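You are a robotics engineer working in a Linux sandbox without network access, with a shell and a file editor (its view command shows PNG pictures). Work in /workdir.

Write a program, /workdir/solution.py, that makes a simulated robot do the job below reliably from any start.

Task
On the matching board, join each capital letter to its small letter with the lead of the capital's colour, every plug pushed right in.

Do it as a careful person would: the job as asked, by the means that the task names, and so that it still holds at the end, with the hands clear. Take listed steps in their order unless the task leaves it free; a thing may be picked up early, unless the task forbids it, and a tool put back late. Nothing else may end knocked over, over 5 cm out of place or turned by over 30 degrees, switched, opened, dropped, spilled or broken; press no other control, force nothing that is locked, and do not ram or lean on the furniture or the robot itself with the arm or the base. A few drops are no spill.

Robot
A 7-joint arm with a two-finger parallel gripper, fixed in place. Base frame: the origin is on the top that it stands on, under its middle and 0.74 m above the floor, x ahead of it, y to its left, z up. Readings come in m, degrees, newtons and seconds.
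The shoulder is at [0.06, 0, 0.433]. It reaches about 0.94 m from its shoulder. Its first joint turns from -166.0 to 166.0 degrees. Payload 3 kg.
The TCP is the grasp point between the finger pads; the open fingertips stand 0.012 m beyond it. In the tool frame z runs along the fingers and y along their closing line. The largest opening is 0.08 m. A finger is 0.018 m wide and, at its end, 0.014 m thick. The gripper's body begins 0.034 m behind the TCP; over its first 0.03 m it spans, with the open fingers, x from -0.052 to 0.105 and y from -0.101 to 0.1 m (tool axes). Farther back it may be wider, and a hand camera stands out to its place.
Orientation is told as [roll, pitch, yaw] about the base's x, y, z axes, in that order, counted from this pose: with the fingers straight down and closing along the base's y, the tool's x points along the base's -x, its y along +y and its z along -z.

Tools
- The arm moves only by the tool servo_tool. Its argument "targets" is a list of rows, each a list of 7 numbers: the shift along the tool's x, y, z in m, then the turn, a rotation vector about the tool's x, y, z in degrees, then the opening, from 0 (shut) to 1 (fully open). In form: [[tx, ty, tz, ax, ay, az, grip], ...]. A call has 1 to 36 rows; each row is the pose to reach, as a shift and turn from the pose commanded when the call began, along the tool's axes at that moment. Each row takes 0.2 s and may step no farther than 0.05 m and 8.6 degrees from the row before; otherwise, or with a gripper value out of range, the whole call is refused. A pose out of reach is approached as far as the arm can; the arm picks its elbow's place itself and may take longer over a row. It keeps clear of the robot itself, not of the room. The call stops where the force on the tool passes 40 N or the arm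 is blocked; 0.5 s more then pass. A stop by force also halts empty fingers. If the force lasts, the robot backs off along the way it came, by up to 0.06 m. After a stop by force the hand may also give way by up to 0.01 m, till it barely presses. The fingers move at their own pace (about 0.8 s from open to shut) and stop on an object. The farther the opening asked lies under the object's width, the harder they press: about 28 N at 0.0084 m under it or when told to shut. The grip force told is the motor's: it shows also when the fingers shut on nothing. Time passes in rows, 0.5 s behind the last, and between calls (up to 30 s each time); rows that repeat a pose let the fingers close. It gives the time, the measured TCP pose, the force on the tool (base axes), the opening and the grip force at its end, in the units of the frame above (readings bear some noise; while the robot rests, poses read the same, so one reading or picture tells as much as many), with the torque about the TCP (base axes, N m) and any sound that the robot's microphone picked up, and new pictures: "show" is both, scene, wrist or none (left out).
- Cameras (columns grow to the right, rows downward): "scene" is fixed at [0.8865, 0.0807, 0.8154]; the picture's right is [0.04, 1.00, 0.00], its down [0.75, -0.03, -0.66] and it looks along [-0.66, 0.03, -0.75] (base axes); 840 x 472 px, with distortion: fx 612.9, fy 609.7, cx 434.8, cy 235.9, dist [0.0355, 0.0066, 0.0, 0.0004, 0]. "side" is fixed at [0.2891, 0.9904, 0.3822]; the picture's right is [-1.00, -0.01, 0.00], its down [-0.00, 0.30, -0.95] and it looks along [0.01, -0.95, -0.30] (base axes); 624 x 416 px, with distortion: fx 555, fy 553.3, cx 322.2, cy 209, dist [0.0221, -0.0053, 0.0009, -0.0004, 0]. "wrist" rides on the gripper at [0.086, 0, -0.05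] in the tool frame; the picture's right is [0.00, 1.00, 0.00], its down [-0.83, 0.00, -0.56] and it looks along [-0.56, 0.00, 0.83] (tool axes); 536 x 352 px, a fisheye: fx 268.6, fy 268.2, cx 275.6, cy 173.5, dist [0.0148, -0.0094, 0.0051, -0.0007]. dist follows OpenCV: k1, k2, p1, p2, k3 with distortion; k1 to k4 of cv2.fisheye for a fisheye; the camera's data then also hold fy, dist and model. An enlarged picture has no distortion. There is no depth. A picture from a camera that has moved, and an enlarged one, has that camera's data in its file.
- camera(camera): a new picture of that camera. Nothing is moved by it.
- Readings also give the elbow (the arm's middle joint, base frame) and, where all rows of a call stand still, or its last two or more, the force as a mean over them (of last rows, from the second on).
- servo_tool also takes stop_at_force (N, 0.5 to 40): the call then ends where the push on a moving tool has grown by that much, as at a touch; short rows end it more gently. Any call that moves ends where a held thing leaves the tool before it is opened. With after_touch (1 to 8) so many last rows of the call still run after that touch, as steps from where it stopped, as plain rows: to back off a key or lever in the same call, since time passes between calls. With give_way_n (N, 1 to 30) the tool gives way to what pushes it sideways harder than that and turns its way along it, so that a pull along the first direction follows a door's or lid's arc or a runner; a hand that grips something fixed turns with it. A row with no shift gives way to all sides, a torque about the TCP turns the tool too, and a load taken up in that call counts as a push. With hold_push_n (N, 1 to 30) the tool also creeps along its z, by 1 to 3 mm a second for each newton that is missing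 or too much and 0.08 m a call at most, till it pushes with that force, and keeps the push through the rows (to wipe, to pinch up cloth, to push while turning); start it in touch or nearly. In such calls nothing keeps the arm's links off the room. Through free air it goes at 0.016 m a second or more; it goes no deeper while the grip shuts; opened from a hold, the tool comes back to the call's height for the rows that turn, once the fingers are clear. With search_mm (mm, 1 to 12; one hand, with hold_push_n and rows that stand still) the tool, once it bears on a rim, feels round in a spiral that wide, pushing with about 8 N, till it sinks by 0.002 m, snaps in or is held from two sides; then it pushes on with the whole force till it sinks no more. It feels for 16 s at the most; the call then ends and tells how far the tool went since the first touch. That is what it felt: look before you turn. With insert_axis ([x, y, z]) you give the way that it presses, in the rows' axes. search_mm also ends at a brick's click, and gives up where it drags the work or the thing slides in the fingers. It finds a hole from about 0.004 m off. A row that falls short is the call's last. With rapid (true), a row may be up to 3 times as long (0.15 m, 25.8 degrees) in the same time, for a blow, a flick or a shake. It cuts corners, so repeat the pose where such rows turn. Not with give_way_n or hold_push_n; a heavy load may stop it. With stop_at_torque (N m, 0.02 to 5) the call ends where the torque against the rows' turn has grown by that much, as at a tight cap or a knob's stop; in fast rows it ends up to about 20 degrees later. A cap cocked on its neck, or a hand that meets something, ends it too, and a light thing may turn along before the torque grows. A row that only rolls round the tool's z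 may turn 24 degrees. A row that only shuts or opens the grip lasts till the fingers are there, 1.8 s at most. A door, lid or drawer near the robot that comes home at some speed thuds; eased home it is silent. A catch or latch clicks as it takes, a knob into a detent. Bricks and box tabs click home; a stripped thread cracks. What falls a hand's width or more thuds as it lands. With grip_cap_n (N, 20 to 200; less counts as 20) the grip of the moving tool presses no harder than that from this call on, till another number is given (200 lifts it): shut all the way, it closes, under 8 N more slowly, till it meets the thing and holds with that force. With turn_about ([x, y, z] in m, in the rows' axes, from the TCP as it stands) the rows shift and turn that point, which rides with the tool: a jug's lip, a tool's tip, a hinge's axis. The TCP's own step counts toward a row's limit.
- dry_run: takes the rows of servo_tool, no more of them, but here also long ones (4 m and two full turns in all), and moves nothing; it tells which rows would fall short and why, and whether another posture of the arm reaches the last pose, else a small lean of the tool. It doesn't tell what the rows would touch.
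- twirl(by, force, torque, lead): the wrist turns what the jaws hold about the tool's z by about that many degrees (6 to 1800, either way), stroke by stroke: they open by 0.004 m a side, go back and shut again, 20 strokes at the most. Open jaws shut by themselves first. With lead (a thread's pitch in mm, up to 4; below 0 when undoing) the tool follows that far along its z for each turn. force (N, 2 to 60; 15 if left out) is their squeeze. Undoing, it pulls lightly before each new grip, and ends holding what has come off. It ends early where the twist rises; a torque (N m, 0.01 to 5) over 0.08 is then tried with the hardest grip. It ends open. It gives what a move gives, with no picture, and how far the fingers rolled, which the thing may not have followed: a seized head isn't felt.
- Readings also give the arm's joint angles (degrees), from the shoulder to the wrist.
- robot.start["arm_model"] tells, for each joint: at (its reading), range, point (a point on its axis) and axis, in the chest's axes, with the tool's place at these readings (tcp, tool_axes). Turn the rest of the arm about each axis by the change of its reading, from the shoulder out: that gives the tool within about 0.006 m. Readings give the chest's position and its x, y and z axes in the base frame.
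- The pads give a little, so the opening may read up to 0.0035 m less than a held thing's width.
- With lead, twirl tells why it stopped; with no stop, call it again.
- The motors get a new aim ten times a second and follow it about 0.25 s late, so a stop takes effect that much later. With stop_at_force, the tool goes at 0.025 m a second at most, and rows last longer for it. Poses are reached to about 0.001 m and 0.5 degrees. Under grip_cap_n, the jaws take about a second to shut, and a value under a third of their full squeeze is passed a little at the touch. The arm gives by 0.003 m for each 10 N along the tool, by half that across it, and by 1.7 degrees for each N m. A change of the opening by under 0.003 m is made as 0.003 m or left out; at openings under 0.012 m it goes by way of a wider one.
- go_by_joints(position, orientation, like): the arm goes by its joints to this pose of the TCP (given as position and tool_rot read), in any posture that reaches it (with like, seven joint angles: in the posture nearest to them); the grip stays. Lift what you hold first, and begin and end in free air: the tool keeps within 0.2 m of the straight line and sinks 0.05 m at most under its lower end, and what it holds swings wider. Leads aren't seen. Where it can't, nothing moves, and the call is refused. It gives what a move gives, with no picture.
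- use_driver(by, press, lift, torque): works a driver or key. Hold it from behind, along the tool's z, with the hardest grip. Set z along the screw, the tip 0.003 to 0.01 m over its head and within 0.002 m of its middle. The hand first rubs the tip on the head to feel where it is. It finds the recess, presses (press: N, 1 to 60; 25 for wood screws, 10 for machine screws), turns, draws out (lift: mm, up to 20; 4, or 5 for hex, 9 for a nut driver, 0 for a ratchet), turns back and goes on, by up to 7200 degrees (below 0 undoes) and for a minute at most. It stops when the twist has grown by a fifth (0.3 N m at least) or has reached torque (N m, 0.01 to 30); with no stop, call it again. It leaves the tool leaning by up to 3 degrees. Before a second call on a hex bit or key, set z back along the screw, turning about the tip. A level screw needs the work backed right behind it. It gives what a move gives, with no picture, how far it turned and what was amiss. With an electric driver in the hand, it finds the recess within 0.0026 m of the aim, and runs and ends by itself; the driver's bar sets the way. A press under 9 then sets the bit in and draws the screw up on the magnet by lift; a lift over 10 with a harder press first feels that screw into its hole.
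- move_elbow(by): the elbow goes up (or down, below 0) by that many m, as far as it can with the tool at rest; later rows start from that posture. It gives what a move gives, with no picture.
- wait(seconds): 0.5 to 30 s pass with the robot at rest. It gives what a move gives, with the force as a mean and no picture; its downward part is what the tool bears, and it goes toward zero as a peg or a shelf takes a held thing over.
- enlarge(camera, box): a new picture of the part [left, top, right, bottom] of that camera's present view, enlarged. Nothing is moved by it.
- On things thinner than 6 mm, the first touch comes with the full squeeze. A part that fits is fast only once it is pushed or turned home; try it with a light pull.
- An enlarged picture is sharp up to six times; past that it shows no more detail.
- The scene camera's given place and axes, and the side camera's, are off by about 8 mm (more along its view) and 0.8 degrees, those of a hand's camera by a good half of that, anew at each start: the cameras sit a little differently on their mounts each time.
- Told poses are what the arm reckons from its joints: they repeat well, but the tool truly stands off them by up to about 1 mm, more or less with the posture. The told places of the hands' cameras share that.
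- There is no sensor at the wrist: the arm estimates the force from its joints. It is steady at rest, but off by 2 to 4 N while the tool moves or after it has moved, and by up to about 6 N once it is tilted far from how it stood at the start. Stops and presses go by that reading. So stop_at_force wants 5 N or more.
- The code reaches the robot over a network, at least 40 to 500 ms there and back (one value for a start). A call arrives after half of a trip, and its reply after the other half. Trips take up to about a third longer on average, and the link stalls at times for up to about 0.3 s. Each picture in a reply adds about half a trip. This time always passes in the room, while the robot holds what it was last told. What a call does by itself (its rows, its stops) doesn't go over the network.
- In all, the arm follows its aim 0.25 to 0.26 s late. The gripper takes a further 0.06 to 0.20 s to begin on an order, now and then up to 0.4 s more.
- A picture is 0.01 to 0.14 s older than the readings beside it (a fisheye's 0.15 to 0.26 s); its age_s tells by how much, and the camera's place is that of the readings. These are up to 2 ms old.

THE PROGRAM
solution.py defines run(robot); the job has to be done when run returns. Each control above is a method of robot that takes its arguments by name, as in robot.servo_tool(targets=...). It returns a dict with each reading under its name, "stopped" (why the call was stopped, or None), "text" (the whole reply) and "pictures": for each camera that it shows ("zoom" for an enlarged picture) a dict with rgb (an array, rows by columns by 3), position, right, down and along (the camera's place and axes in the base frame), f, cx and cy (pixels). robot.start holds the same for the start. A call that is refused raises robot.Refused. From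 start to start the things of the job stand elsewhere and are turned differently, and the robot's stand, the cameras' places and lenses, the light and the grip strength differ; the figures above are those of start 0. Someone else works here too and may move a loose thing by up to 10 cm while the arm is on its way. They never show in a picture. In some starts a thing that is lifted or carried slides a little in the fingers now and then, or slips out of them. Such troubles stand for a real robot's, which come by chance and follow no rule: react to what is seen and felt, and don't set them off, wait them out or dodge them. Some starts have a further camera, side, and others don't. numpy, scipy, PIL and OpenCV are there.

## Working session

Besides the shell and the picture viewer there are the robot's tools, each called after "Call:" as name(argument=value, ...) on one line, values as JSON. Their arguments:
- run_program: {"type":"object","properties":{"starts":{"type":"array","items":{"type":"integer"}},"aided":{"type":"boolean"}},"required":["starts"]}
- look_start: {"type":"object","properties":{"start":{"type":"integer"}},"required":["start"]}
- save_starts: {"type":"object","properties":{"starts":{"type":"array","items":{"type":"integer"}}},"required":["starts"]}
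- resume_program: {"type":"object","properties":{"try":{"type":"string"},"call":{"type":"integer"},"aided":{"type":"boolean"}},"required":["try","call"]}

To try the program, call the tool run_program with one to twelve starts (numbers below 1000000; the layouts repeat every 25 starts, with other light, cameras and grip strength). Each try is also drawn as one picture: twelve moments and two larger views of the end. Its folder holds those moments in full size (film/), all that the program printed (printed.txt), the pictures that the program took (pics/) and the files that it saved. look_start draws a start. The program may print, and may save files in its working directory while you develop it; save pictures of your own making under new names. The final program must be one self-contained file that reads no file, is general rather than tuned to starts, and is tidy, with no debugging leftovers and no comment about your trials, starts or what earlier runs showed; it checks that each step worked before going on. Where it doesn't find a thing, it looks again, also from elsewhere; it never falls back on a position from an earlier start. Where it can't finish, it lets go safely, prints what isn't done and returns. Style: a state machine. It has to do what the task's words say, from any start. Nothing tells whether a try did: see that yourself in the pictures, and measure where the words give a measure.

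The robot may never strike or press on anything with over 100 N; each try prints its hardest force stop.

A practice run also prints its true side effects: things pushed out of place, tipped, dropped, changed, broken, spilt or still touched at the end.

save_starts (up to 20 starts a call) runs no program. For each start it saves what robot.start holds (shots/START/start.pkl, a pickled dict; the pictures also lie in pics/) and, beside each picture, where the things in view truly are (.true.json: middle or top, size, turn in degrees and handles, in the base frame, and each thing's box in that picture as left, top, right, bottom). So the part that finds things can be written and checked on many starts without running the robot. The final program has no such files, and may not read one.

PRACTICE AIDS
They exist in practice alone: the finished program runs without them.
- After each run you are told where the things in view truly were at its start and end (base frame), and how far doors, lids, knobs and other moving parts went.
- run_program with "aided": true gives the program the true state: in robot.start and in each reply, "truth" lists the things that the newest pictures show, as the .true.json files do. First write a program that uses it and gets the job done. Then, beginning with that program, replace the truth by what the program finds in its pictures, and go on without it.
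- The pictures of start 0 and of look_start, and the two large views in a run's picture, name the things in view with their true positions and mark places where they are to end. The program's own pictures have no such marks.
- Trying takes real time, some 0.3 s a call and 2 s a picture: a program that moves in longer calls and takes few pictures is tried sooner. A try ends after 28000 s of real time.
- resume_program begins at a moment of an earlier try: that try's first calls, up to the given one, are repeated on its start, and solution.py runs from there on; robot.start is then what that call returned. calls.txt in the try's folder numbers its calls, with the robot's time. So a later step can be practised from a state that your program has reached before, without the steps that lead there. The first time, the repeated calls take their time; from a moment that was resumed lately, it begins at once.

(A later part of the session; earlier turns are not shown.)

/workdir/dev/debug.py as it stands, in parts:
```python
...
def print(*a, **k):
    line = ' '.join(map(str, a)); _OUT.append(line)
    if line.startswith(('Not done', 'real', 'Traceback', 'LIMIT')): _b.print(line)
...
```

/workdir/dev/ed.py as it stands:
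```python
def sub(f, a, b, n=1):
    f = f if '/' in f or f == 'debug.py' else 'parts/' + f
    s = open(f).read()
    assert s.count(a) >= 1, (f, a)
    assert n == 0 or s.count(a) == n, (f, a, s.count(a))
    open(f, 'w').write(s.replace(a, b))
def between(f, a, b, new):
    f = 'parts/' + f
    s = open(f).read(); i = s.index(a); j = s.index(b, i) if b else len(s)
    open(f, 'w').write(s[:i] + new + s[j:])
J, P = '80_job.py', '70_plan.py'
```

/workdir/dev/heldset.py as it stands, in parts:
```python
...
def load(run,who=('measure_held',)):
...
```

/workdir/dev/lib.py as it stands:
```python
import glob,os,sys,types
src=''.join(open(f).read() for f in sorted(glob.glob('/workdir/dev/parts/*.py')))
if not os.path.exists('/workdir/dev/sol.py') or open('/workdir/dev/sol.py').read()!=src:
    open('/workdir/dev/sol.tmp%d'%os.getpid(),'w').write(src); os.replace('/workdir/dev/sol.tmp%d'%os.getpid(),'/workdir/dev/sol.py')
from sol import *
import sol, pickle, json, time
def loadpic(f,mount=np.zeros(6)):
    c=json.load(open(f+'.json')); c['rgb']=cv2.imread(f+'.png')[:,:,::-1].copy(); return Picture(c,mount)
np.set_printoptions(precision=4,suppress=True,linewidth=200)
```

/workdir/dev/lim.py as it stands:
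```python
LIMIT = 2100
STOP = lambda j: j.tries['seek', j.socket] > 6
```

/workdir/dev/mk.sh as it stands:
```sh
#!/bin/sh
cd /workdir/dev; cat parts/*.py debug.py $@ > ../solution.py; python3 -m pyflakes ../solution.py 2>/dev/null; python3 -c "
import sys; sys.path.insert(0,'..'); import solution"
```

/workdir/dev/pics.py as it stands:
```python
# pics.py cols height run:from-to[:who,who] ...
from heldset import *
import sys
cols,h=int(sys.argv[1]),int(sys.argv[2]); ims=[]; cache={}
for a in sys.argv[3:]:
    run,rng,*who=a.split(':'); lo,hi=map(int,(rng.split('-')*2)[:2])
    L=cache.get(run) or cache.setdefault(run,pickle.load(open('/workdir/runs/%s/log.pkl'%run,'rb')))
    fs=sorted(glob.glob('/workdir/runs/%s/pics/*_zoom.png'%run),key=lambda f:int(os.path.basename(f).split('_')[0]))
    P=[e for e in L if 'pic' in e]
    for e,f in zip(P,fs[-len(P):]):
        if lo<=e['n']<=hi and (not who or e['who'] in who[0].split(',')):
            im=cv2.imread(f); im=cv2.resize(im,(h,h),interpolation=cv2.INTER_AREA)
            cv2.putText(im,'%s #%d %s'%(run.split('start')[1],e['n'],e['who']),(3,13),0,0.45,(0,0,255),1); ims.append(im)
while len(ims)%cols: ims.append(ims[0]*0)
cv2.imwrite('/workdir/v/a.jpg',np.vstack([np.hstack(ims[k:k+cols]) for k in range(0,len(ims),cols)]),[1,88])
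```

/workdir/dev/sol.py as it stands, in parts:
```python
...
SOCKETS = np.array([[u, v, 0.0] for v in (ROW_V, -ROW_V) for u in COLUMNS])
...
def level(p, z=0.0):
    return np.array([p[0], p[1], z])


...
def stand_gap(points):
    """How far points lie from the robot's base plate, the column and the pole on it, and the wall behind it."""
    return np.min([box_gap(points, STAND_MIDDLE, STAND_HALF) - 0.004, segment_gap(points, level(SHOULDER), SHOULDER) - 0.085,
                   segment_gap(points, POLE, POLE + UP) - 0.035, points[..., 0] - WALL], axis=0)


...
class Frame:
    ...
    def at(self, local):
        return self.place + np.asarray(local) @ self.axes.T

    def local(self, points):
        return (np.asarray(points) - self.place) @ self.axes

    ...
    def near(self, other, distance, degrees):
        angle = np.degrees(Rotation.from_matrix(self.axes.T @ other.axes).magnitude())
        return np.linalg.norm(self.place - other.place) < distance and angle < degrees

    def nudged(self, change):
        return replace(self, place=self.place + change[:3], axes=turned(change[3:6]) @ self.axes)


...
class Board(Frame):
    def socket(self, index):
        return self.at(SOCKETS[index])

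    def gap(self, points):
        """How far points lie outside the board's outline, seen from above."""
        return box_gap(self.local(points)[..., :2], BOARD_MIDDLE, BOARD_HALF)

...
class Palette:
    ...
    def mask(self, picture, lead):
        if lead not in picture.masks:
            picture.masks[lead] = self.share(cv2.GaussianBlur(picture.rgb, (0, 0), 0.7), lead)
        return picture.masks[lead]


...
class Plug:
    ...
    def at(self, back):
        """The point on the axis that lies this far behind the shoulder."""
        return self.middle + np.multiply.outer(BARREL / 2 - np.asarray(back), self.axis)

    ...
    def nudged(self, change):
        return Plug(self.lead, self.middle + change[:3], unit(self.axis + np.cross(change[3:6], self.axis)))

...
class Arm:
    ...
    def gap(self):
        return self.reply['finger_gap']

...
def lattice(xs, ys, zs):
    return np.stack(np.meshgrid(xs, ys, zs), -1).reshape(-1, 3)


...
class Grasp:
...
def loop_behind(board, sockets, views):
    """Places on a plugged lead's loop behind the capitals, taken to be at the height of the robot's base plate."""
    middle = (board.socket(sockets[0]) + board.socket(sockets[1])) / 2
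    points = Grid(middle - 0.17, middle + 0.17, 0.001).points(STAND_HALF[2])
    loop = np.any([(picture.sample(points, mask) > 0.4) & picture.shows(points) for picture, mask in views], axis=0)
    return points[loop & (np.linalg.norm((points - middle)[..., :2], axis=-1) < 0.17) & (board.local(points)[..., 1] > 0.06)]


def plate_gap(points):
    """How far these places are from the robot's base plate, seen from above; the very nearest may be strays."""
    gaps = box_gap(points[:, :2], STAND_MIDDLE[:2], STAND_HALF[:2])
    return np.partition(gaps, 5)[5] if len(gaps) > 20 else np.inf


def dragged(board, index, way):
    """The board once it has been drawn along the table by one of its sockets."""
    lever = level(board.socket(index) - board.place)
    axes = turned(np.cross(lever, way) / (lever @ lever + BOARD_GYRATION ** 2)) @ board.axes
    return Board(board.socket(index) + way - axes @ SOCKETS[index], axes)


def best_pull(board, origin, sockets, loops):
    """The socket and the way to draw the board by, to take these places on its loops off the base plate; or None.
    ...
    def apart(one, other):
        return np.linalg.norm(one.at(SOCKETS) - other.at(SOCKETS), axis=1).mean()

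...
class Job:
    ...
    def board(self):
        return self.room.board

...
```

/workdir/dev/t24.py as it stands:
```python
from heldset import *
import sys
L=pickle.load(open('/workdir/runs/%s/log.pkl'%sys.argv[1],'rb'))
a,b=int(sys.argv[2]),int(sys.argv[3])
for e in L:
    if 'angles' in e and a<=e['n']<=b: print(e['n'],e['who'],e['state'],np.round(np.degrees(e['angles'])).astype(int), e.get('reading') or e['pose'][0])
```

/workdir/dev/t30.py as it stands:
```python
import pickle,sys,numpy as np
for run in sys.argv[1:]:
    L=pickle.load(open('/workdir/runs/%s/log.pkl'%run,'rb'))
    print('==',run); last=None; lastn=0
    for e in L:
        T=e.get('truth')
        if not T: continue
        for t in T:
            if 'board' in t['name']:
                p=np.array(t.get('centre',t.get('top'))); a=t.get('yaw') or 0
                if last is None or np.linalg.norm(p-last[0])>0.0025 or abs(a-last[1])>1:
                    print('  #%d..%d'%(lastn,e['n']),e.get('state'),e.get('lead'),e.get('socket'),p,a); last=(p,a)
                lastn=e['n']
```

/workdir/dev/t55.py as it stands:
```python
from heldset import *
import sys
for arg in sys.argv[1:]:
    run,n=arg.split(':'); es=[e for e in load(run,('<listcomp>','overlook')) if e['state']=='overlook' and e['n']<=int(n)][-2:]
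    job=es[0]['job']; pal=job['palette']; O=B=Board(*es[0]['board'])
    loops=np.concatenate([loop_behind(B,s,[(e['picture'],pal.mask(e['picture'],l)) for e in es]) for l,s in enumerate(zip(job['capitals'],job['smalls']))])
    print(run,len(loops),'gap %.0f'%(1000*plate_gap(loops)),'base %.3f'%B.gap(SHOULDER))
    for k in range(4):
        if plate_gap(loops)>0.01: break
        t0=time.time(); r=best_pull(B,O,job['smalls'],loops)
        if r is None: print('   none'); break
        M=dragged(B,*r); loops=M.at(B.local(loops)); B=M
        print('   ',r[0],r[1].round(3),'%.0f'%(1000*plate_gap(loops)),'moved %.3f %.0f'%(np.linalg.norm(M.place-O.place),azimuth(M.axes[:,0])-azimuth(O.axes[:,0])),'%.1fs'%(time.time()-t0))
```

View /workdir/v/a.jpg

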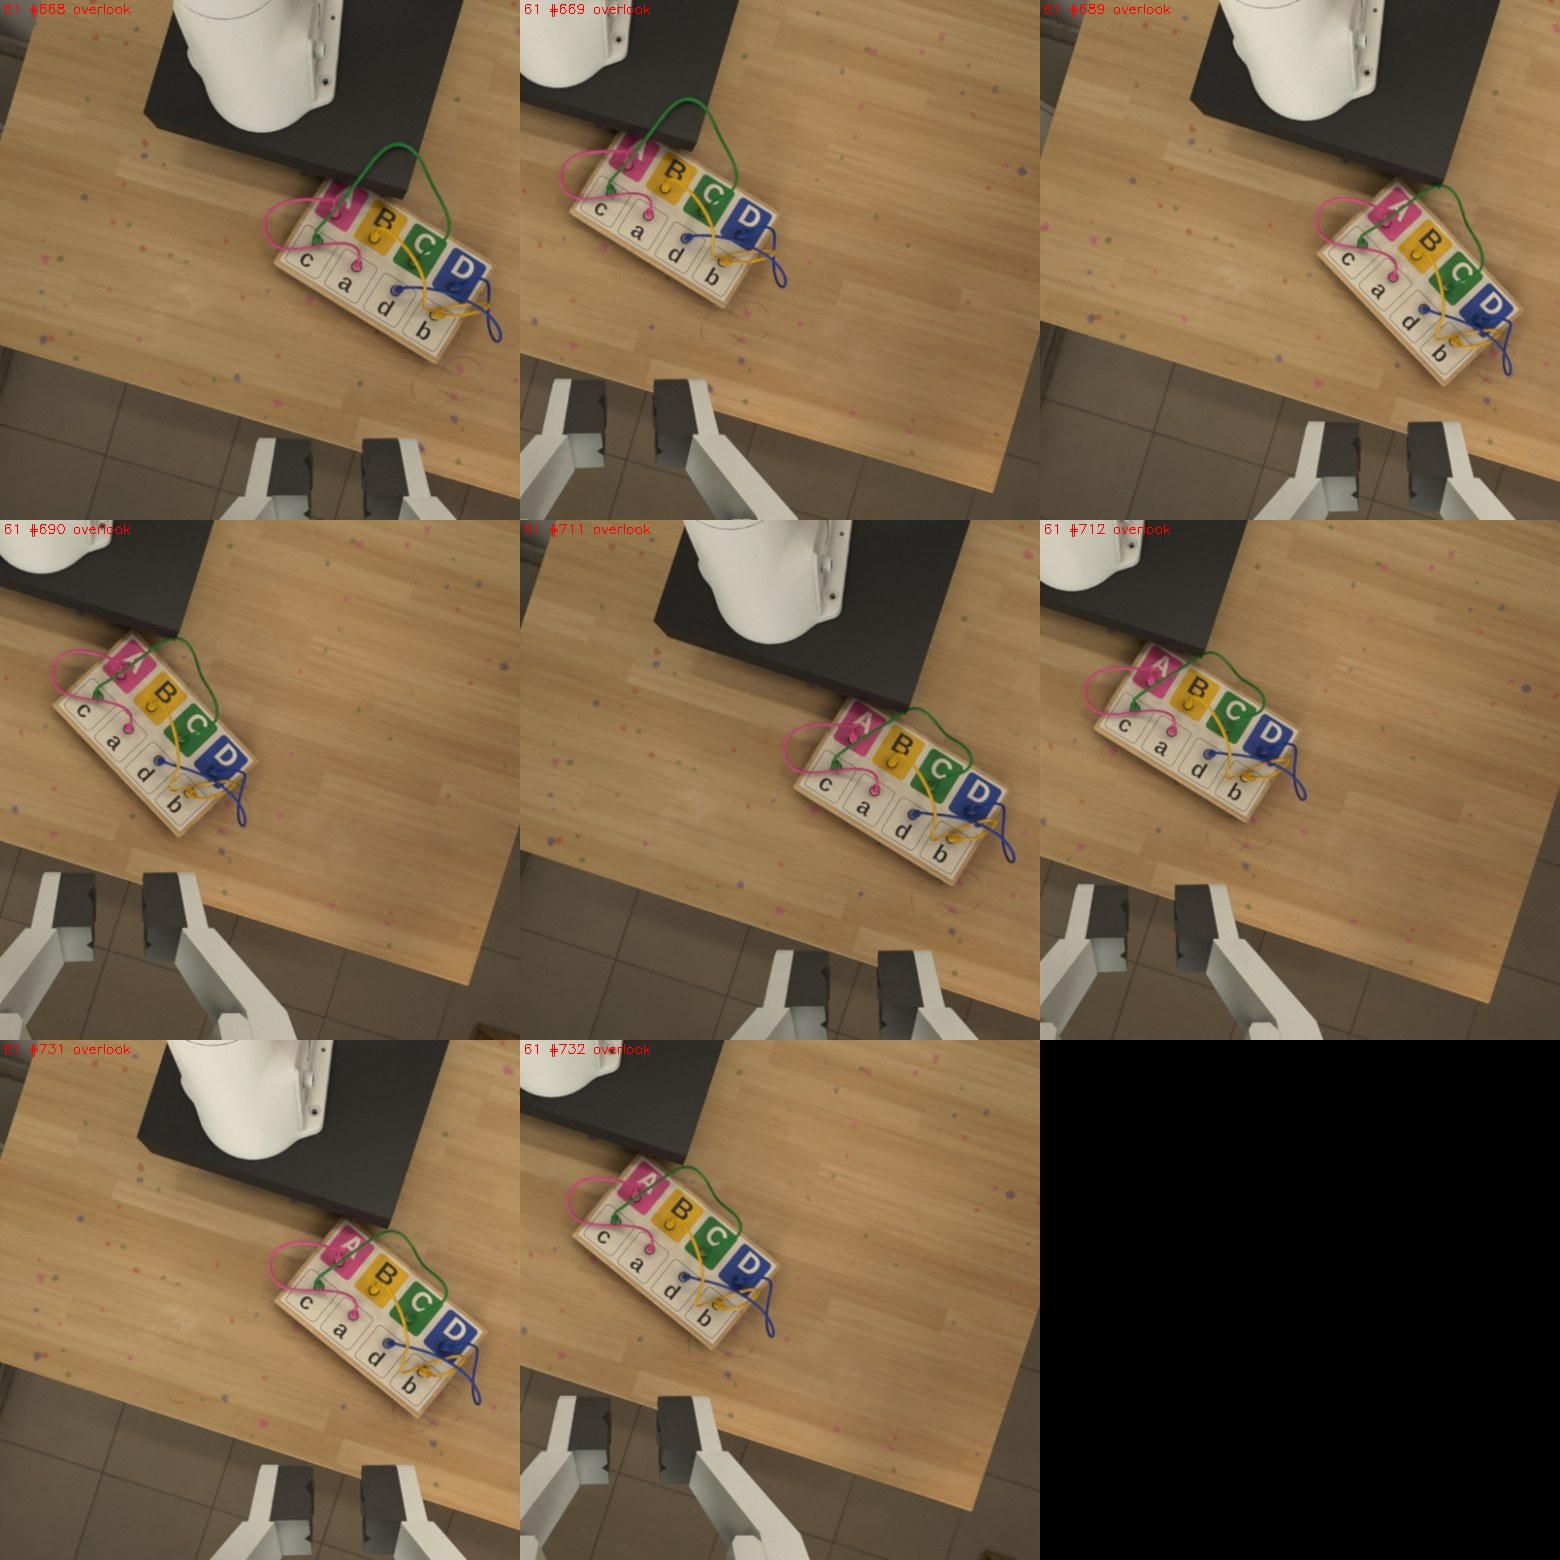

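```bash
cd /workdir/dev; python - <<'EOF'
from ed import *
between(P, "    def roomy(place):", None, '''    def better(place):
        roomy = stand_gap(place.at(SOCKETS)).min() > min(stand_gap(origin.at(SOCKETS)).min() - 0.005, 0.07)
        return roomy and place.near(origin, 0.047, 26.0) and gap(place) > gap(board) + 0.002

    span = np.linspace(-0.04, 0.04, 17)
    places = [origin.nudged(np.array([x, y, 0.0, 0.0, 0.0, turn]))
              for x, y, turn in lattice(span[8:], span, np.radians(np.arange(-24, 25, 4))) if np.hypot(x, y) < 0.0435]
    for goal in sorted(filter(better, places), key=lambda place: apart(place, board) + 4.0 * max(0.025 - gap(place), 0.0)):
        pulls = [(index, level(goal.socket(index) - board.socket(index))) for index in sockets]
        pulls = [pull for pull in pulls if better(dragged(board, *pull))]
        if pulls:
            return min(pulls, key=lambda pull: apart(dragged(board, *pull), goal))
    return None
''')
EOF
./mk.sh; python t55.py 034_start61:662 034_start55:660 034_start70:610 034_start82:604 034_start83:602 033_start61:805 033_start64:825
python - <<'EOF'
from heldset import *
run='038_start61'
E=[e for e in load(run,('<listcomp>','overlook')) if e['state']=='overlook' or True]
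O=Board(*E[0]['board'])
for k in (2,4,6):
    es=E[k:k+2]; job=es[0]['job']; pal=job['palette']
    B=Board(*(E[k+2]['board'] if k+2<len(E) else es[0]['board']))
    L=pickle.load(open('/workdir/runs/%s/log.pkl'%run,'rb'))
    st=[e for e in L if e['who']=='state' and e['state']=='tidy' and e['n']>=es[1]['n']][0]
    b=pickle.loads(st['job'])['room'][2]['board'][2]; B=Board(b['place'],b['axes'])
    loops=np.concatenate([loop_behind(B,s,[(e['picture'],pal.mask(e['picture'],l)) for e in es]) for l,s in enumerate(zip(job['capitals'],job['smalls']))])
    r=best_pull(B,O,job['smalls'],loops); M=r and dragged(B,*r)
    print('%.0f'%(1000*plate_gap(loops)),r,r and '%.0f'%(1000*plate_gap(M.at(B.local(loops)))))
EOF
```

```text
034_start61 1172 gap -45 base 0.119
    7 [ 0.067 -0.003  0.   ] -2 moved 0.047 -16 0.8s
    4 [-0.024  0.016  0.   ] 6 moved 0.042 -23 0.7s
   none
034_start55 1207 gap -21 base 0.141
    7 [ 0.055 -0.005  0.   ] 16 moved 0.030 -14 1.0s
034_start70 1412 gap 2 base 0.186
    4 [0.033 0.017 0.   ] 27 moved 0.020 10 1.1s
034_start82 1186 gap -26 base 0.141
    7 [0.055 0.006 0.   ] 14 moved 0.039 -13 0.8s
034_start83 2399 gap -3 base 0.122
    7 [ 0.046 -0.003  0.   ] 26 moved 0.025 -12 1.6s
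033_start61 1235 gap -22 base 0.119
    7 [ 0.053 -0.002  0.   ] 14 moved 0.036 -12 0.8s
033_start64 1778 gap -6 base 0.189
    6 [ 0.038 -0.001  0.   ] 24 moved 0.033 -6 1.1sTraceback (most recent call last):
  File "<stdin>", line 3, in <module>
  File "/workdir/dev/heldset.py", line 23, in load
    e=dict(e,file=f,job=unplain(pickle.loads(job)),hand=hand_of(e['pic']))
                                ~~~~~~~~~~~~^^^^^
TypeError: a bytes-like object is required, not 'NoneType'
```

```bash
cd /workdir/dev; cp -r parts parts_039; ./mk.sh lim.py
```

```text
(no output)
```

Call:
run_program(starts=[100,101,110,114,115,116,117,118,119,121,122,123], aided=true)

```text
start 100: the program ran to its end; ended at 1014 s after 564 calls; force stops 0; side effects: none; picture: runs/039_start100/film.png
truly, at the start (base frame, m): pink lead middle [0.193, -0.039, 0.004]; pink plug middle [0.275, -0.122, 0.006], turned 33.0 degrees; pink plug middle [0.24, -0.144, 0.007], turned 30.0 degrees; yellow lead middle [0.33, -0.099, 0.004]; yellow plug middle [0.372, -0.208, 0.006], turned 9.0 degrees; yellow plug middle [0.331, -0.214, 0.007], turned 7.0 degrees; green lead middle [0.514, -0.084, 0.004]; green plug middle [0.496, -0.199, 0.006], turned -21.0 degrees; green plug middle [0.457, -0.184, 0.007], turned -23.0 degrees; blue lead middle [0.51, 0.348, 0.004]; blue plug middle [0.404, 0.396, 0.006], turned -126.0 degrees; blue plug middle [0.428, 0.429, 0.007], turned -128.0 degrees; matching board middle [0.332, 0.162, 0.02], turned 98.0 degrees
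truly, at the end (base frame, m): pink lead middle [0.329, 0.046, 0.073]; pink plug middle [0.324, 0.061, 0.052], turned -23.0 degrees; pink plug middle [0.362, 0.133, 0.052], turned 161.0 degrees; yellow lead middle [0.3, 0.23, 0.081]; yellow plug middle [0.342, 0.263, 0.052], turned 18.0 degrees; yellow plug middle [0.315, 0.126, 0.052], turned 135.0 degrees; green lead middle [0.284, 0.132, 0.117]; green plug middle [0.305, 0.191, 0.052], turned 143.0 degrees; green plug middle [0.372, 0.068, 0.052], turned -21.0 degrees; blue lead middle [0.313, 0.288, 0.094]; blue plug middle [0.352, 0.198, 0.052], turned -108.0 degrees; blue plug middle [0.295, 0.256, 0.052], turned 138.0 degrees; matching board middle [0.331, 0.162, 0.02], turned 99.0 degrees
real 1485 t1014 home [0, 1, 2, 3, 4, 5, 6, 7] seek0:2 unwind0:2

start 101: the program ran to its end; ended at 1002 s after 542 calls; force stops 1, the hardest at 40 N; side effects: none; picture: runs/039_start101/film.png
truly, at the start (base frame, m): pink lead middle [0.218, -0.094, 0.004]; pink plug middle [0.296, -0.181, 0.006], turned 31.0 degrees; pink plug middle [0.26, -0.202, 0.007], turned 28.0 degrees; yellow lead middle [0.361, -0.153, 0.004]; yellow plug middle [0.366, -0.269, 0.006], turned -9.0 degrees; yellow plug middle [0.325, -0.262, 0.007], turned -12.0 degrees; green lead middle [0.469, -0.13, 0.004]; green plug middle [0.478, -0.246, 0.006], turned -7.0 degrees; green plug middle [0.437, -0.241, 0.007], turned -9.0 degrees; blue lead middle [0.526, 0.396, 0.003]; blue plug middle [0.423, 0.343, 0.006], turned -73.0 degrees; blue plug middle [0.412, 0.382, 0.006], turned -75.0 degrees; matching board middle [0.288, 0.193, 0.02], turned 89.0 degrees
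truly, at the end (base frame, m): pink lead middle [0.278, 0.103, 0.077]; pink plug middle [0.263, 0.095, 0.052], turned 141.0 degrees; pink plug middle [0.313, 0.16, 0.052], turned -78.0 degrees; yellow lead middle [0.232, 0.251, 0.109]; yellow plug middle [0.265, 0.161, 0.052], turned 130.0 degrees; yellow plug middle [0.316, 0.292, 0.052], turned -101.0 degrees; green lead middle [0.227, 0.139, 0.091]; green plug middle [0.311, 0.094, 0.052], turned -101.0 degrees; green plug middle [0.266, 0.227, 0.052], turned 131.0 degrees; blue lead middle [0.233, 0.286, 0.105]; blue plug middle [0.268, 0.293, 0.052], turned 132.0 degrees; blue plug middle [0.315, 0.226, 0.052], turned 109.0 degrees; matching board middle [0.288, 0.193, 0.02], turned 89.0 degrees
real 1503 t1002 home [0, 1, 2, 3, 4, 5, 6, 7] seek7:2

start 110: the program ran to its end; ended at 1280 s after 577 calls; force stops 0; side effects: none; picture: runs/039_start110/film.png
truly, at the start (base frame, m): pink lead middle [0.219, -0.341, 0.003]; pink plug middle [0.211, -0.457, 0.006], turned -15.0 degrees; pink plug middle [0.172, -0.448, 0.006], turned -15.0 degrees; yellow lead middle [0.321, -0.509, 0.004]; yellow plug middle [0.275, -0.615, 0.006], turned -38.0 degrees; yellow plug middle [0.241, -0.592, 0.006], turned -35.0 degrees; green lead middle [0.38, -0.433, 0.004]; green plug middle [0.445, -0.53, 0.006], turned 22.0 degrees; green plug middle [0.408, -0.546, 0.006], turned 23.0 degrees; blue lead middle [0.387, -0.027, 0.004]; blue plug middle [0.276, 0.01, 0.006], turned -120.0 degrees; blue plug middle [0.297, 0.046, 0.007], turned -123.0 degrees; matching board middle [0.292, -0.212, 0.021], turned 86.0 degrees
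truly, at the end (base frame, m): pink lead middle [0.265, -0.282, 0.084]; pink plug middle [0.267, -0.369, 0.052], turned 165.0 degrees; pink plug middle [0.324, -0.311, 0.052], turned 159.0 degrees; yellow lead middle [0.271, -0.213, 0.08]; yellow plug middle [0.343, -0.181, 0.052], turned -67.0 degrees; yellow plug middle [0.276, -0.304, 0.052], turned 156.0 degrees; green lead middle [0.235, -0.318, 0.082]; green plug middle [0.314, -0.377, 0.052], turned -130.0 degrees; green plug middle [0.286, -0.239, 0.052], turned 164.0 degrees; blue lead middle [0.251, -0.209, 0.111]; blue plug middle [0.334, -0.246, 0.052], turned 172.0 degrees; blue plug middle [0.296, -0.174, 0.052], turned 123.0 degrees; matching board middle [0.303, -0.275, 0.02], turned 82.0 degrees
real 1875 t1280 home [0, 1, 2, 3, 4, 5, 6, 7] seek4:2

start 114: the program ran to its end; ended at 1262 s after 693 calls; force stops 0; side effects: none; picture: runs/039_start114/film.png
truly, at the start (base frame, m): pink lead middle [0.229, -0.041, 0.004]; pink plug middle [0.215, -0.157, 0.006], turned -18.0 degrees; pink plug middle [0.176, -0.143, 0.007], turned -21.0 degrees; yellow lead middle [0.329, -0.102, 0.004]; yellow plug middle [0.305, -0.216, 0.006], turned -24.0 degrees; yellow plug middle [0.267, -0.199, 0.007], turned -26.0 degrees; green lead middle [0.447, -0.075, 0.004]; green plug middle [0.436, -0.191, 0.006], turned -17.0 degrees; green plug middle [0.397, -0.179, 0.007], turned -19.0 degrees; blue lead middle [0.396, 0.421, 0.004]; blue plug middle [0.28, 0.412, 0.006], turned -97.0 degrees; blue plug middle [0.285, 0.453, 0.007], turned -100.0 degrees
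truly, at the end (base frame, m): pink lead middle [0.335, 0.174, 0.079]; pink plug middle [0.315, 0.195, 0.052], turned 138.0 degrees; pink plug middle [0.289, 0.117, 0.052], turned 148.0 degrees; yellow lead middle [0.219, 0.253, 0.09]; yellow plug middle [0.269, 0.18, 0.052], turned 147.0 degrees; yellow plug middle [0.274, 0.32, 0.052], turned -163.0 degrees; green lead middle [0.233, 0.191, 0.083]; green plug middle [0.335, 0.132, 0.052], turned -169.0 degrees; green plug middle [0.249, 0.243, 0.052], turned 141.0 degrees; blue lead middle [0.247, 0.342, 0.097]; blue plug middle [0.295, 0.257, 0.052], turned -129.0 degrees; blue plug middle [0.228, 0.305, 0.052], turned 139.0 degrees; matching board middle [0.28, 0.218, 0.02], turned 108.0 degrees
real 1814 t1262 home [0, 1, 2, 3, 4, 5, 6, 7] seek0:2 seek5:5

start 115: the program ran to its end; ended at 1100 s after 612 calls; force stops 0; side effects: none; picture: runs/039_start115/film.png
truly, at the start (base frame, m): pink lead middle [0.179, -0.097, 0.004]; pink plug middle [0.247, -0.192, 0.006], turned 24.0 degrees; pink plug middle [0.209, -0.209, 0.007], turned 21.0 degrees; yellow lead middle [0.309, -0.051, 0.004]; yellow plug middle [0.327, -0.166, 0.006], turned -3.0 degrees; yellow plug middle [0.285, -0.163, 0.007], turned -6.0 degrees; green lead middle [0.501, -0.072, -0.001]; green plug middle [0.457, -0.178, 0.006], turned -34.0 degrees; green plug middle [0.423, -0.157, 0.006], turned -34.0 degrees; blue lead middle [0.328, 0.496, 0.004]; blue plug middle [0.244, 0.415, 0.006], turned -57.0 degrees; blue plug middle [0.222, 0.45, 0.007], turned -60.0 degrees
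truly, at the end (base frame, m): pink lead middle [0.25, 0.102, 0.068]; pink plug middle [0.302, 0.183, 0.052], turned -65.0 degrees; pink plug middle [0.256, 0.115, 0.052], turned 162.0 degrees; yellow lead middle [0.289, 0.235, 0.078]; yellow plug middle [0.297, 0.315, 0.052], turned 145.0 degrees; yellow plug middle [0.254, 0.181, 0.052], turned 138.0 degrees; green lead middle [0.219, 0.163, 0.09]; green plug middle [0.251, 0.247, 0.052], turned -180.0 degrees; green plug middle [0.304, 0.117, 0.052], turned 158.0 degrees; blue lead middle [0.268, 0.341, 0.089]; blue plug middle [0.299, 0.249, 0.052], turned -111.0 degrees; blue plug middle [0.249, 0.313, 0.052], turned 130.0 degrees; matching board middle [0.275, 0.215, 0.02], turned 92.0 degrees
real 1707 t1100 home [0, 1, 2, 3, 4, 5, 6, 7] seek0:2 seek7:2

start 116: the program ran to its end; ended at 1102 s after 616 calls; force stops 0; side effects: none; picture: runs/039_start116/film.png
truly, at the start (base frame, m): pink lead middle [0.226, 0.05, 0.004]; pink plug middle [0.222, -0.066, 0.006], turned -12.0 degrees; pink plug middle [0.183, -0.058, 0.006], turned -15.0 degrees; yellow lead middle [0.258, -0.025, 0.004]; yellow plug middle [0.32, -0.123, 0.006], turned 22.0 degrees; yellow plug middle [0.283, -0.138, 0.006], turned 22.0 degrees; green lead middle [0.392, -0.03, 0.004]; green plug middle [0.405, -0.145, 0.006], turned -5.0 degrees; green plug middle [0.364, -0.142, 0.007], turned -8.0 degrees; blue lead middle [0.312, 0.577, 0.004]; blue plug middle [0.227, 0.498, 0.006], turned -58.0 degrees; blue plug middle [0.206, 0.533, 0.007], turned -61.0 degrees; matching board middle [0.237, 0.25, 0.021], turned 105.0 degrees
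truly, at the end (base frame, m): pink lead middle [0.238, 0.208, 0.093]; pink plug middle [0.287, 0.152, 0.052], turned -128.0 degrees; pink plug middle [0.301, 0.232, 0.052], turned -152.0 degrees; yellow lead middle [0.269, 0.255, 0.091]; yellow plug middle [0.258, 0.211, 0.052], turned -161.0 degrees; yellow plug middle [0.245, 0.351, 0.052], turned -93.0 degrees; green lead middle [0.239, 0.189, 0.105]; green plug middle [0.33, 0.172, 0.052], turned 164.0 degrees; green plug middle [0.23, 0.271, 0.052], turned 157.0 degrees; blue lead middle [0.179, 0.288, 0.107]; blue plug middle [0.201, 0.331, 0.052], turned 160.0 degrees; blue plug middle [0.273, 0.291, 0.052], turned 50.0 degrees; matching board middle [0.264, 0.251, 0.02], turned 115.0 degrees
real 1642 t1102 home [0, 1, 2, 3, 4, 5, 6, 7] seek0:2 seek7:2

start 117: the program ran to its end; ended at 1270 s after 647 calls; force stops 1, the hardest at 40 N; side effects: none; picture: runs/039_start117/film.png
truly, at the start (base frame, m): pink lead middle [0.234, 0.05, 0.004]; pink plug middle [0.228, -0.066, 0.006], turned -4.0 degrees; pink plug middle [0.189, -0.057, 0.006], turned -14.0 degrees; yellow lead middle [0.284, -0.024, 0.005]; yellow plug middle [0.29, -0.14, 0.006], turned -8.0 degrees; yellow plug middle [0.25, -0.136, 0.006], turned 174.0 degrees; green lead middle [0.405, -0.028, 0.004]; green plug middle [0.413, -0.144, 0.006], turned -8.0 degrees; green plug middle [0.372, -0.139, 0.007], turned -10.0 degrees; blue lead middle [0.325, 0.443, 0.004]; blue plug middle [0.209, 0.436, 0.006], turned -98.0 degrees; blue plug middle [0.215, 0.477, 0.007], turned -101.0 degrees; matching board middle [0.282, 0.207, 0.021], turned 114.0 degrees
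truly, at the end (base frame, m): pink lead middle [0.315, 0.128, 0.074]; pink plug middle [0.255, 0.112, 0.052], turned 117.0 degrees; pink plug middle [0.287, 0.187, 0.052], turned 134.0 degrees; yellow lead middle [0.191, 0.252, 0.1]; yellow plug middle [0.24, 0.177, 0.052], turned -172.0 degrees; yellow plug middle [0.257, 0.316, 0.052], turned 159.0 degrees; green lead middle [0.227, 0.211, 0.123]; green plug middle [0.225, 0.241, 0.052], turned 141.0 degrees; green plug middle [0.301, 0.123, 0.052], turned 5.0 degrees; blue lead middle [0.228, 0.338, 0.095]; blue plug middle [0.272, 0.252, 0.052], turned -85.0 degrees; blue plug middle [0.211, 0.305, 0.052], turned 141.0 degrees; matching board middle [0.254, 0.214, 0.02], turned 103.0 degrees
real 2223 t1270 home [0, 1, 2, 3, 4, 5, 6, 7] seek0:3 seek7:2

start 118: the program ran to its end; ended at 1097 s after 620 calls; force stops 0; side effects: none; picture: runs/039_start118/film.png
truly, at the start (base frame, m): pink lead middle [0.255, 0.09, 0.005]; pink plug middle [0.306, -0.017, 0.006], turned 71.0 degrees; pink plug middle [0.254, -0.027, 0.006], turned 10.0 degrees; yellow lead middle [0.3, -0.041, 0.004]; yellow plug middle [0.264, -0.151, 0.006], turned -26.0 degrees; yellow plug middle [0.228, -0.133, 0.006], turned -26.0 degrees; green lead middle [0.379, -0.047, 0.004]; green plug middle [0.37, -0.163, 0.006], turned -16.0 degrees; green plug middle [0.33, -0.151, 0.007], turned -19.0 degrees; blue lead middle [0.347, 0.488, 0.004]; blue plug middle [0.232, 0.506, 0.006], turned -110.0 degrees; blue plug middle [0.247, 0.545, 0.007], turned -113.0 degrees; matching board middle [0.303, 0.27, 0.021], turned 64.0 degrees
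truly, at the end (base frame, m): pink lead middle [0.234, 0.196, 0.083]; pink plug middle [0.26, 0.178, 0.052], turned -161.0 degrees; pink plug middle [0.328, 0.223, 0.052], turned 158.0 degrees; yellow lead middle [0.289, 0.33, 0.096]; yellow plug middle [0.284, 0.24, 0.052], turned 149.0 degrees; yellow plug middle [0.374, 0.347, 0.052], turned 94.0 degrees; green lead middle [0.242, 0.238, 0.088]; green plug middle [0.306, 0.161, 0.052], turned -131.0 degrees; green plug middle [0.306, 0.301, 0.052], turned 113.0 degrees; blue lead middle [0.284, 0.358, 0.093]; blue plug middle [0.329, 0.363, 0.052], turned 112.0 degrees; blue plug middle [0.351, 0.285, 0.052], turned 85.0 degrees; matching board middle [0.316, 0.263, 0.02], turned 70.0 degrees
real 1615 t1097 home [0, 1, 2, 3, 4, 5, 6, 7] seek3:2 seek0:2

start 119: the program ran to its end; ended at 1158 s after 558 calls; force stops 0; side effects: none; picture: runs/039_start119/film.png
truly, at the start (base frame, m): pink lead middle [0.182, -0.435, 0.004]; pink plug middle [0.243, -0.534, 0.006], turned 20.0 degrees; pink plug middle [0.204, -0.548, 0.007], turned 18.0 degrees; yellow lead middle [0.3, -0.433, 0.004]; yellow plug middle [0.329, -0.545, 0.006], turned 3.0 degrees; yellow plug middle [0.288, -0.547, 0.007], turned 0.0 degrees; green lead middle [0.449, -0.357, 0.004]; green plug middle [0.409, -0.466, 0.006], turned -32.0 degrees; green plug middle [0.374, -0.444, 0.007], turned -34.0 degrees; blue lead middle [0.306, 0.062, 0.004]; blue plug middle [0.196, 0.023, 0.006], turned -82.0 degrees; blue plug middle [0.19, 0.064, 0.007], turned -85.0 degrees; matching board middle [0.267, -0.16, 0.02], turned 86.0 degrees
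truly, at the end (base frame, m): pink lead middle [0.273, -0.198, 0.085]; pink plug middle [0.318, -0.204, 0.052], turned -88.0 degrees; pink plug middle [0.275, -0.274, 0.052], turned 123.0 degrees; yellow lead middle [0.238, -0.127, 0.095]; yellow plug middle [0.27, -0.208, 0.052], turned 124.0 degrees; yellow plug middle [0.307, -0.073, 0.052], turned 118.0 degrees; green lead middle [0.232, -0.229, 0.08]; green plug middle [0.324, -0.27, 0.052], turned -82.0 degrees; green plug middle [0.264, -0.143, 0.052], turned 147.0 degrees; blue lead middle [0.228, -0.143, 0.105]; blue plug middle [0.312, -0.139, 0.052], turned -106.0 degrees; blue plug middle [0.259, -0.077, 0.052], turned 137.0 degrees; matching board middle [0.289, -0.174, 0.02], turned 95.0 degrees
real 2269 t1158 home [0, 1, 2, 3, 4, 5, 6, 7] seek4:2

start 121: the program ran to its end; ended at 1202 s after 648 calls; force stops 0; side effects: none; picture: runs/039_start121/film.png
truly, at the start (base frame, m): pink lead middle [0.125, -0.5, 0.004]; pink plug middle [0.202, -0.587, 0.006], turned 30.0 degrees; pink plug middle [0.167, -0.608, 0.007], turned 27.0 degrees; yellow lead middle [0.328, -0.442, 0.004]; yellow plug middle [0.326, -0.558, 0.006], turned -12.0 degrees; yellow plug middle [0.286, -0.549, 0.007], turned -15.0 degrees; green lead middle [0.475, -0.444, 0.004]; green plug middle [0.451, -0.558, 0.006], turned -23.0 degrees; green plug middle [0.413, -0.542, 0.007], turned -26.0 degrees; blue lead middle [0.309, 0.061, 0.004]; blue plug middle [0.196, 0.034, 0.006], turned -88.0 degrees; blue plug middle [0.195, 0.075, 0.007], turned -90.0 degrees
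truly, at the end (base frame, m): pink lead middle [0.391, -0.081, 0.098]; pink plug middle [0.422, -0.142, 0.052], turned -123.0 degrees; pink plug middle [0.341, -0.141, 0.052], turned 77.0 degrees; yellow lead middle [0.46, -0.028, 0.079]; yellow plug middle [0.395, -0.103, 0.052], turned 81.0 degrees; yellow plug middle [0.53, -0.065, 0.052], turned 80.0 degrees; green lead middle [0.375, -0.078, 0.067]; green plug middle [0.369, -0.18, 0.052], turned 139.0 degrees; green plug middle [0.448, -0.064, 0.052], turned 70.0 degrees; blue lead middle [0.437, -0.022, 0.091]; blue plug middle [0.476, -0.103, 0.052], turned 138.0 degrees; blue plug middle [0.501, -0.026, 0.052], turned 76.0 degrees; matching board middle [0.434, -0.101, 0.02], turned 36.0 degrees
real 1775 t1202 home [0, 1, 2, 3, 4, 5, 6, 7] seek7:5

start 122: the program ran to its end; ended at 1529 s after 731 calls; force stops 3, the hardest at 43 N; side effects: none; picture: runs/039_start122/film.png
truly, at the start (base frame, m): pink lead middle [0.158, -0.452, 0.004]; pink plug middle [0.247, -0.528, 0.006], turned 34.0 degrees; pink plug middle [0.212, -0.554, 0.006], turned 35.0 degrees; yellow lead middle [0.248, -0.503, 0.004]; yellow plug middle [0.288, -0.611, 0.006], turned 12.0 degrees; yellow plug middle [0.249, -0.62, 0.006], turned 12.0 degrees; green lead middle [0.337, -0.477, 0.004]; green plug middle [0.363, -0.59, 0.006], turned 2.0 degrees; green plug middle [0.322, -0.591, 0.007], turned -1.0 degrees; blue lead middle [0.344, 0.124, 0.004]; blue plug middle [0.243, 0.066, 0.006], turned -71.0 degrees; blue plug middle [0.23, 0.105, 0.007], turned -74.0 degrees; matching board middle [0.298, -0.187, 0.02], turned 76.0 degrees
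truly, at the end (base frame, m): pink lead middle [0.245, -0.203, 0.092]; pink plug middle [0.254, -0.278, 0.052], turned 116.0 degrees; pink plug middle [0.316, -0.225, 0.052], turned 100.0 degrees; yellow lead middle [0.262, -0.13, 0.083]; yellow plug middle [0.269, -0.214, 0.052], turned 145.0 degrees; yellow plug middle [0.347, -0.097, 0.052], turned 135.0 degrees; green lead middle [0.237, -0.187, 0.096]; green plug middle [0.285, -0.15, 0.052], turned 121.0 degrees; green plug middle [0.3, -0.29, 0.053], turned -36.0 degrees; blue lead middle [0.252, -0.106, 0.099]; blue plug middle [0.3, -0.086, 0.052], turned 112.0 degrees; blue plug middle [0.331, -0.161, 0.052], turned 98.0 degrees; matching board middle [0.298, -0.187, 0.02], turned 76.0 degrees
real 2065 t1528 home [0, 1, 2, 3, 4, 5, 6, 7] seek0:2 pull4:2

start 123: the program ran to its end; ended at 1264 s after 647 calls; force stops 0; side effects: none; picture: runs/039_start123/film.png
truly, at the start (base frame, m): pink lead middle [0.243, -0.039, 0.004]; pink plug middle [0.24, -0.153, 0.006], turned -8.0 degrees; pink plug middle [0.2, -0.148, 0.008], turned -15.0 degrees; yellow lead middle [0.268, -0.054, 0.005]; yellow plug middle [0.323, -0.157, 0.006], turned 17.0 degrees; yellow plug middle [0.284, -0.169, 0.006], turned 16.0 degrees; green lead middle [0.419, 0.003, 0.004]; green plug middle [0.439, -0.112, 0.006], turned -1.0 degrees; green plug middle [0.398, -0.111, 0.007], turned -4.0 degrees; blue lead middle [0.348, 0.531, 0.004]; blue plug middle [0.237, 0.496, 0.006], turned -84.0 degrees; blue plug middle [0.233, 0.537, 0.007], turned -87.0 degrees
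truly, at the end (base frame, m): pink lead middle [0.27, 0.175, 0.077]; pink plug middle [0.29, 0.23, 0.052], turned -91.0 degrees; pink plug middle [0.225, 0.182, 0.052], turned 86.0 degrees; yellow lead middle [0.281, 0.347, 0.082]; yellow plug middle [0.331, 0.356, 0.052], turned -7.0 degrees; yellow plug middle [0.245, 0.245, 0.052], turned -82.0 degrees; green lead middle [0.203, 0.253, 0.091]; green plug middle [0.264, 0.308, 0.052], turned 116.0 degrees; green plug middle [0.27, 0.167, 0.052], turned 86.0 degrees; blue lead middle [0.304, 0.392, 0.105]; blue plug middle [0.31, 0.293, 0.052], turned -135.0 degrees; blue plug middle [0.284, 0.37, 0.052], turned 117.0 degrees; matching board middle [0.276, 0.269, 0.02], turned 72.0 degrees
real 2047 t1264 home [0, 1, 2, 3, 4, 5, 6, 7] seek0:2 seek1:2
```

```bash
cd /workdir/dev; python t30.py 039_start110 039_start121 039_start117 039_start118 039_start119 039_start116 039_start123 039_start114 039_start115 2>&1 | cut -c1-200; ./brief.sh 039_start121 039_start110 | cut -c1-330
```

```text
== 039_start110
  #0..15 study None None [ 0.292 -0.212  0.021] 86.0
  #123..134 align 0 0 [ 0.293 -0.215  0.021] 86.0
  #247..261 align 2 2 [ 0.303 -0.275  0.02 ] 82.0
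== 039_start121
  #0..12 study None None [ 0.283 -0.158  0.02 ] 77.0
  #314..326 align 2 4 [ 0.436 -0.1    0.02 ] 36.0
  #326..328 regain_board 2 4 [ 0.434 -0.102  0.02 ] 36.0
== 039_start117
  #0..11 study None None [0.282 0.207 0.021] 114.0
  #246..277 overlook 0 0 [0.254 0.214 0.02 ] 103.0
== 039_start118
  #0..11 study None None [0.303 0.27  0.021] 64.0
  #598..618 overlook 2 4 [0.316 0.263 0.02 ] 70.0
== 039_start119
  #0..11 study None None [ 0.267 -0.16   0.02 ] 86.0
  #536..556 overlook 2 4 [ 0.289 -0.174  0.02 ] 95.0
== 039_start116
  #0..9 study None None [0.237 0.25  0.021] 105.0
  #185..206 overlook 0 0 [0.243 0.249 0.02 ] 108.0
  #595..614 overlook 2 4 [0.264 0.251 0.02 ] 115.0
== 039_start123
  #0..11 study None None [0.25  0.263 0.02 ] 82.0
  #624..645 overlook 1 7 [0.276 0.269 0.02 ] 72.0
== 039_start114
  #0..9 study None None [0.266 0.21  0.02 ] 114.0
  #670..691 overlook 1 7 [0.28  0.218 0.02 ] 108.0
== 039_start115
  #0..9 study None None [0.27  0.217 0.02 ] 90.0
  #444..454 align 0 5 [0.275 0.215 0.02 ] 92.0
== 039_start121
{board [ 0.2843 -0.1591  0.04  ] 76.6 table [-0.2   -0.655  0.5    0.44 ]} 
#34 t49 blue>D: n2 g2.0/l50 a48.7 [#59 LIFT] az71 T0 a48.7 a46.4 <snap> st0.0 
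#93 t153 pink>A: n2 g0.9/l50 a47.0 [#121 LIFT] az-151 T0 a46.4 a46.4 [#142 WITHDRAW] a46.4 st5.0 [#153 PRESS] <snap> st0.5 
#168 t288 yellow>B: n2 g0.1/l50 a45.8 [#191 LIFT] az-154 T0 a45.2 a44.7 [#212 WITHDRAW] a44.7 <snap> st1.0 
#230 t400 green>C: n2 g0.1/l50 a42.9 [#253 LIFT] az86 T0 a48.0 a42.3 <snap> st-0.5 
#287 t507 green>c: n1 g0.5/l50 a48.6 [#314 LIFT] T0 [#326 REGAIN_BOARD] T0 a48.0 a48.6 <snap> st-0.25 
#355 t636 yellow>b: n1 
#368 t659 pink>a: n1 g0.2/l47 a46.6 [#395 LIFT] T0 a44.3 a44.3 <snap> st-0.25 
#423 t762 blue>d: n1 g0.0/l50 a48.3 [#445 LIFT] T0 a48.3 a48.3 <snap> st-0.5 
#476 t865 yellow>b: n1 g6.5/l-30/NONE [#489 BACK_OFF] JUMP 
#497 t912 yellow>b: n1 g8.8/l0 [#518 LIFT] SHORT#520 [#520 RELAY] [ 0.217 -0.117 0.144] yaw -167 [#520 SET_DOWN] [#522 LET_GO] [#523 BACK_OFF] JUMP 
#531 t986 yellow>b: n1 g6.6/l35 a35.2 [#552 LIFT] [#555 RELAY] [0.286 0.136 0.015] yaw -66 [#562 LET_GO] [#563 BACK_OFF] 
#569 t1066 yellow>b: n0 n1 g0.0/l50 a55.1 [#597 LIFT] T0 a48.8 a48.2 <snap> st-0.5 [#629 INSPECT] st-1.25 st7.0 st5.5 st0.5 st1.25 st0.75 st-0.75 st-1.75 stNone st-1.5 [#647 TIDY] [#647 FINISH] {real 1775 t1202 home [0, 1, 2, 3, 4, 5, 6, 7] seek7:5}
== 039_start110
{board [ 0.2947 -0.2125  0.041 ] 85.8 table [-0.2   -0.655  0.515  0.445]} 
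#36 t62 blue>D: n2 g1.9/l50 a52.1 [#60 LIFT] az59 T0 a48.7 a48.1 <snap> st-0.25 
#94 t186 pink>A: n2 g2.1/l50 a49.0 [#123 LIFT] az170 T0 a40.4 a40.4 <snap> st-0.5 
#155 t317 yellow>B: n2 g0.1/l50 a48.0 [#181 LIFT] az-157 T0 a45.7 a46.3 st5.5 [#206 PRESS] <snap> st-0.75 
#223 t460 green>C: n2 g0.2/l50 a52.0 [#247 LIFT] az86 T0 [#261 REGAIN_BOARD] az91 T0 a49.2 a48.0 <snap> st-0.5 
#290 t606 green>c: n1 g5.6/l-30 {descend True dz 0.0044} a-23.7 [#312 LIFT] [#321 RELAY] [ 0.441 -0.024 0.019] yaw -126 [#327 LET_GO] [#328 BACK_OFF] JUMP 
#336 t746 green>c: n1 g1.4/l50 a48.0 [#359 LIFT] T0 a49.2 a48.6 <snap> st-0.5 
#389 t872 yellow>b: n1 g0.0/l50 a50.9 [#416 LIFT] T0 a51.5 a48.0 <snap> st-0.75 
#447 t997 pink>a: n1 g0.0/l50 a49.7 [#475 LIFT] T-5 a50.3 a49.1 <snap> st-0.25 
#506 t1124 blue>d: n1 g0.1/l50 a48.0 [#529 LIFT] T0 a48.6 a50.3 <snap> st-0.5 [#558 INSPECT] st-1.25 st3.0 st3.25 st-1.0 st-1.25 st-0.75 st-1.0 st-1.5 st-1.5 st-0.25 [#576 TIDY] [#576 FINISH] {real 1875 t1280 home [0, 1, 2, 3, 4, 5, 6, 7] seek4:2}
```

```bash
cd /workdir/dev; grep -A22 "^#287 " ../runs/039_start121/trace.txt | cut -c1-170; sed -n 312,328p ../runs/039_start121/calls.txt; python t24.py 039_start121 312 330 | cut -c1-200; grep -A18 "^#223 " ../runs/039_start110/trace.txt | cut -c1-170; python pics.py 4 430 039_start121:285-330:overlook,look_closely,align,regain_board,entangled 039_start110:221-264:overlook,look_closely,align,regain_board
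```

```text
#287 t507 seek green>c
     near (g [0.307 0.127 0.005] az59 dip-0) +1
#294 t516 approach 
     grasp cost 0.5 yaw -121 lean 50 open 0.023 -> (g [0.307 0.127 0.006] az59 dip1) [-12  31  15 160 135  51 -17]
#304 t538 take 
     held True a48.6 grip[-7.2  0.2  5.4] tilt 91.4 true 90 gap 0.0106
#314 t550 lift 
     #320 STOP 14: dF as much as was ask [0.4187, 0.142, 0.2135] F [-3.2, -0.8, -2.6]
#320 t575 carry 
     turn 0 [ -25   23  -14  138  -14   58 -195]
#325 t588 align 
#326 t588 regain_board 
#328 t591 carry 
     turn 0 [ -22   26  -14  132   20   65 -177]
#331 t599 align 
     held True a48.0 grip[-7.   0.   5.4] tilt 0.5 true 2 gap 0.0106
#336 t606 enter 
     held True a48.6 grip[-7.3  0.1  5.5] tilt 0.6 true 2 gap 0.0106
     #341 STOP 11: dF as much as was ask [0.3747, -0.188, 0.0749] F [-0.1, -3.0, 0.7]
     tip [ 0.4 -0.1 -4.1]
#342 t614 push 
     #343 STOP 10: dF as much as was ask heard snap [0.3751, -0.1879, 0.0631] F [-0.9, -1.3, 1.2]
     tip [  0.4   0.2 -14.6]
312 549.6 s servo_tool
313 549.6 s enlarge
314 549.9 s enlarge
315 552.0 s move_elbow
316 557.0 s servo_tool
317 562.0 s servo_tool
318 566.9 s servo_tool
319 571.9 s servo_tool
320 575.3 s servo_tool
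321 576.8 s move_elbow
322 580.7 s servo_tool
323 583.3 s servo_tool
324 584.2 s move_elbow
325 587.7 s servo_tool
326 587.8 s enlarge
327 590.8 s servo_tool
328 590.9 s enlarge
313 entangled take [-12  40  10 159 133  56 -24] [0.3025, 0.1197, 0.0402]
314 measure_held take [-12  40  10 159 133  56 -24] [0.3025, 0.1197, 0.0402]
314 state lift [-12  40  10 159 133  56 -24] [0.3018 0.119  0.0396]
320 state carry [ -3   4   9 159 102  50 -98] [0.418  0.1413 0.2129]
325 state align [ -25   23  -14  138  -14   58 -195] [ 0.2929 -0.2635  0.1465]
326 align align [ -25   23  -14  138  -14   58 -195] [0.2936, -0.2628, 0.1471]
326 state regain_board [ -25   23  -14  138  -14   58 -195] [ 0.2929 -0.2636  0.1471]
328 regain_board regain_board [ -29  -28  -21  162  -13   45 -205] [0.2935, -0.2618, 0.329]
328 state carry [ -29  -28  -21  162  -13   45 -205] [ 0.2925 -0.2626  0.3287]
#223 t460 seek green>C
     near (g [ 0.333 -0.56   0.005] az-96 dip3) (g [ 0.445 -0.53   0.005] az-67 dip2) +0
#229 t471 approach 
     grasp cost 0.2 yaw 84 lean 50 open 0.023 -> (g [ 0.333 -0.56   0.005] az-97 dip1) [ -53   46   -8  111 -125   30  -20]
#238 t495 take 
     held True a52.0 grip[-8.   0.2  6.5] tilt 88.0 true 90 gap 0.0108
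#247 t507 lift 
#253 t524 carry 
     trail az86 c0.6
     turn 0 [ -23   15   -8  152  -19   50 -190]
#260 t543 align 
#261 t543 regain_board 
#263 t549 carry 
     trail az91 c0.5
     turn 0 [ -22   20  -16  144  -16   52 -195]
#267 t562 align 
     held True a49.2 grip[-7.6  0.2  6.3] tilt 2.8 true 3 gap 0.0108
#272 t570 enter 
     held True a48.0 grip[-7.6  0.2  6.4] tilt 1.2 true 1 gap 0.0108
```

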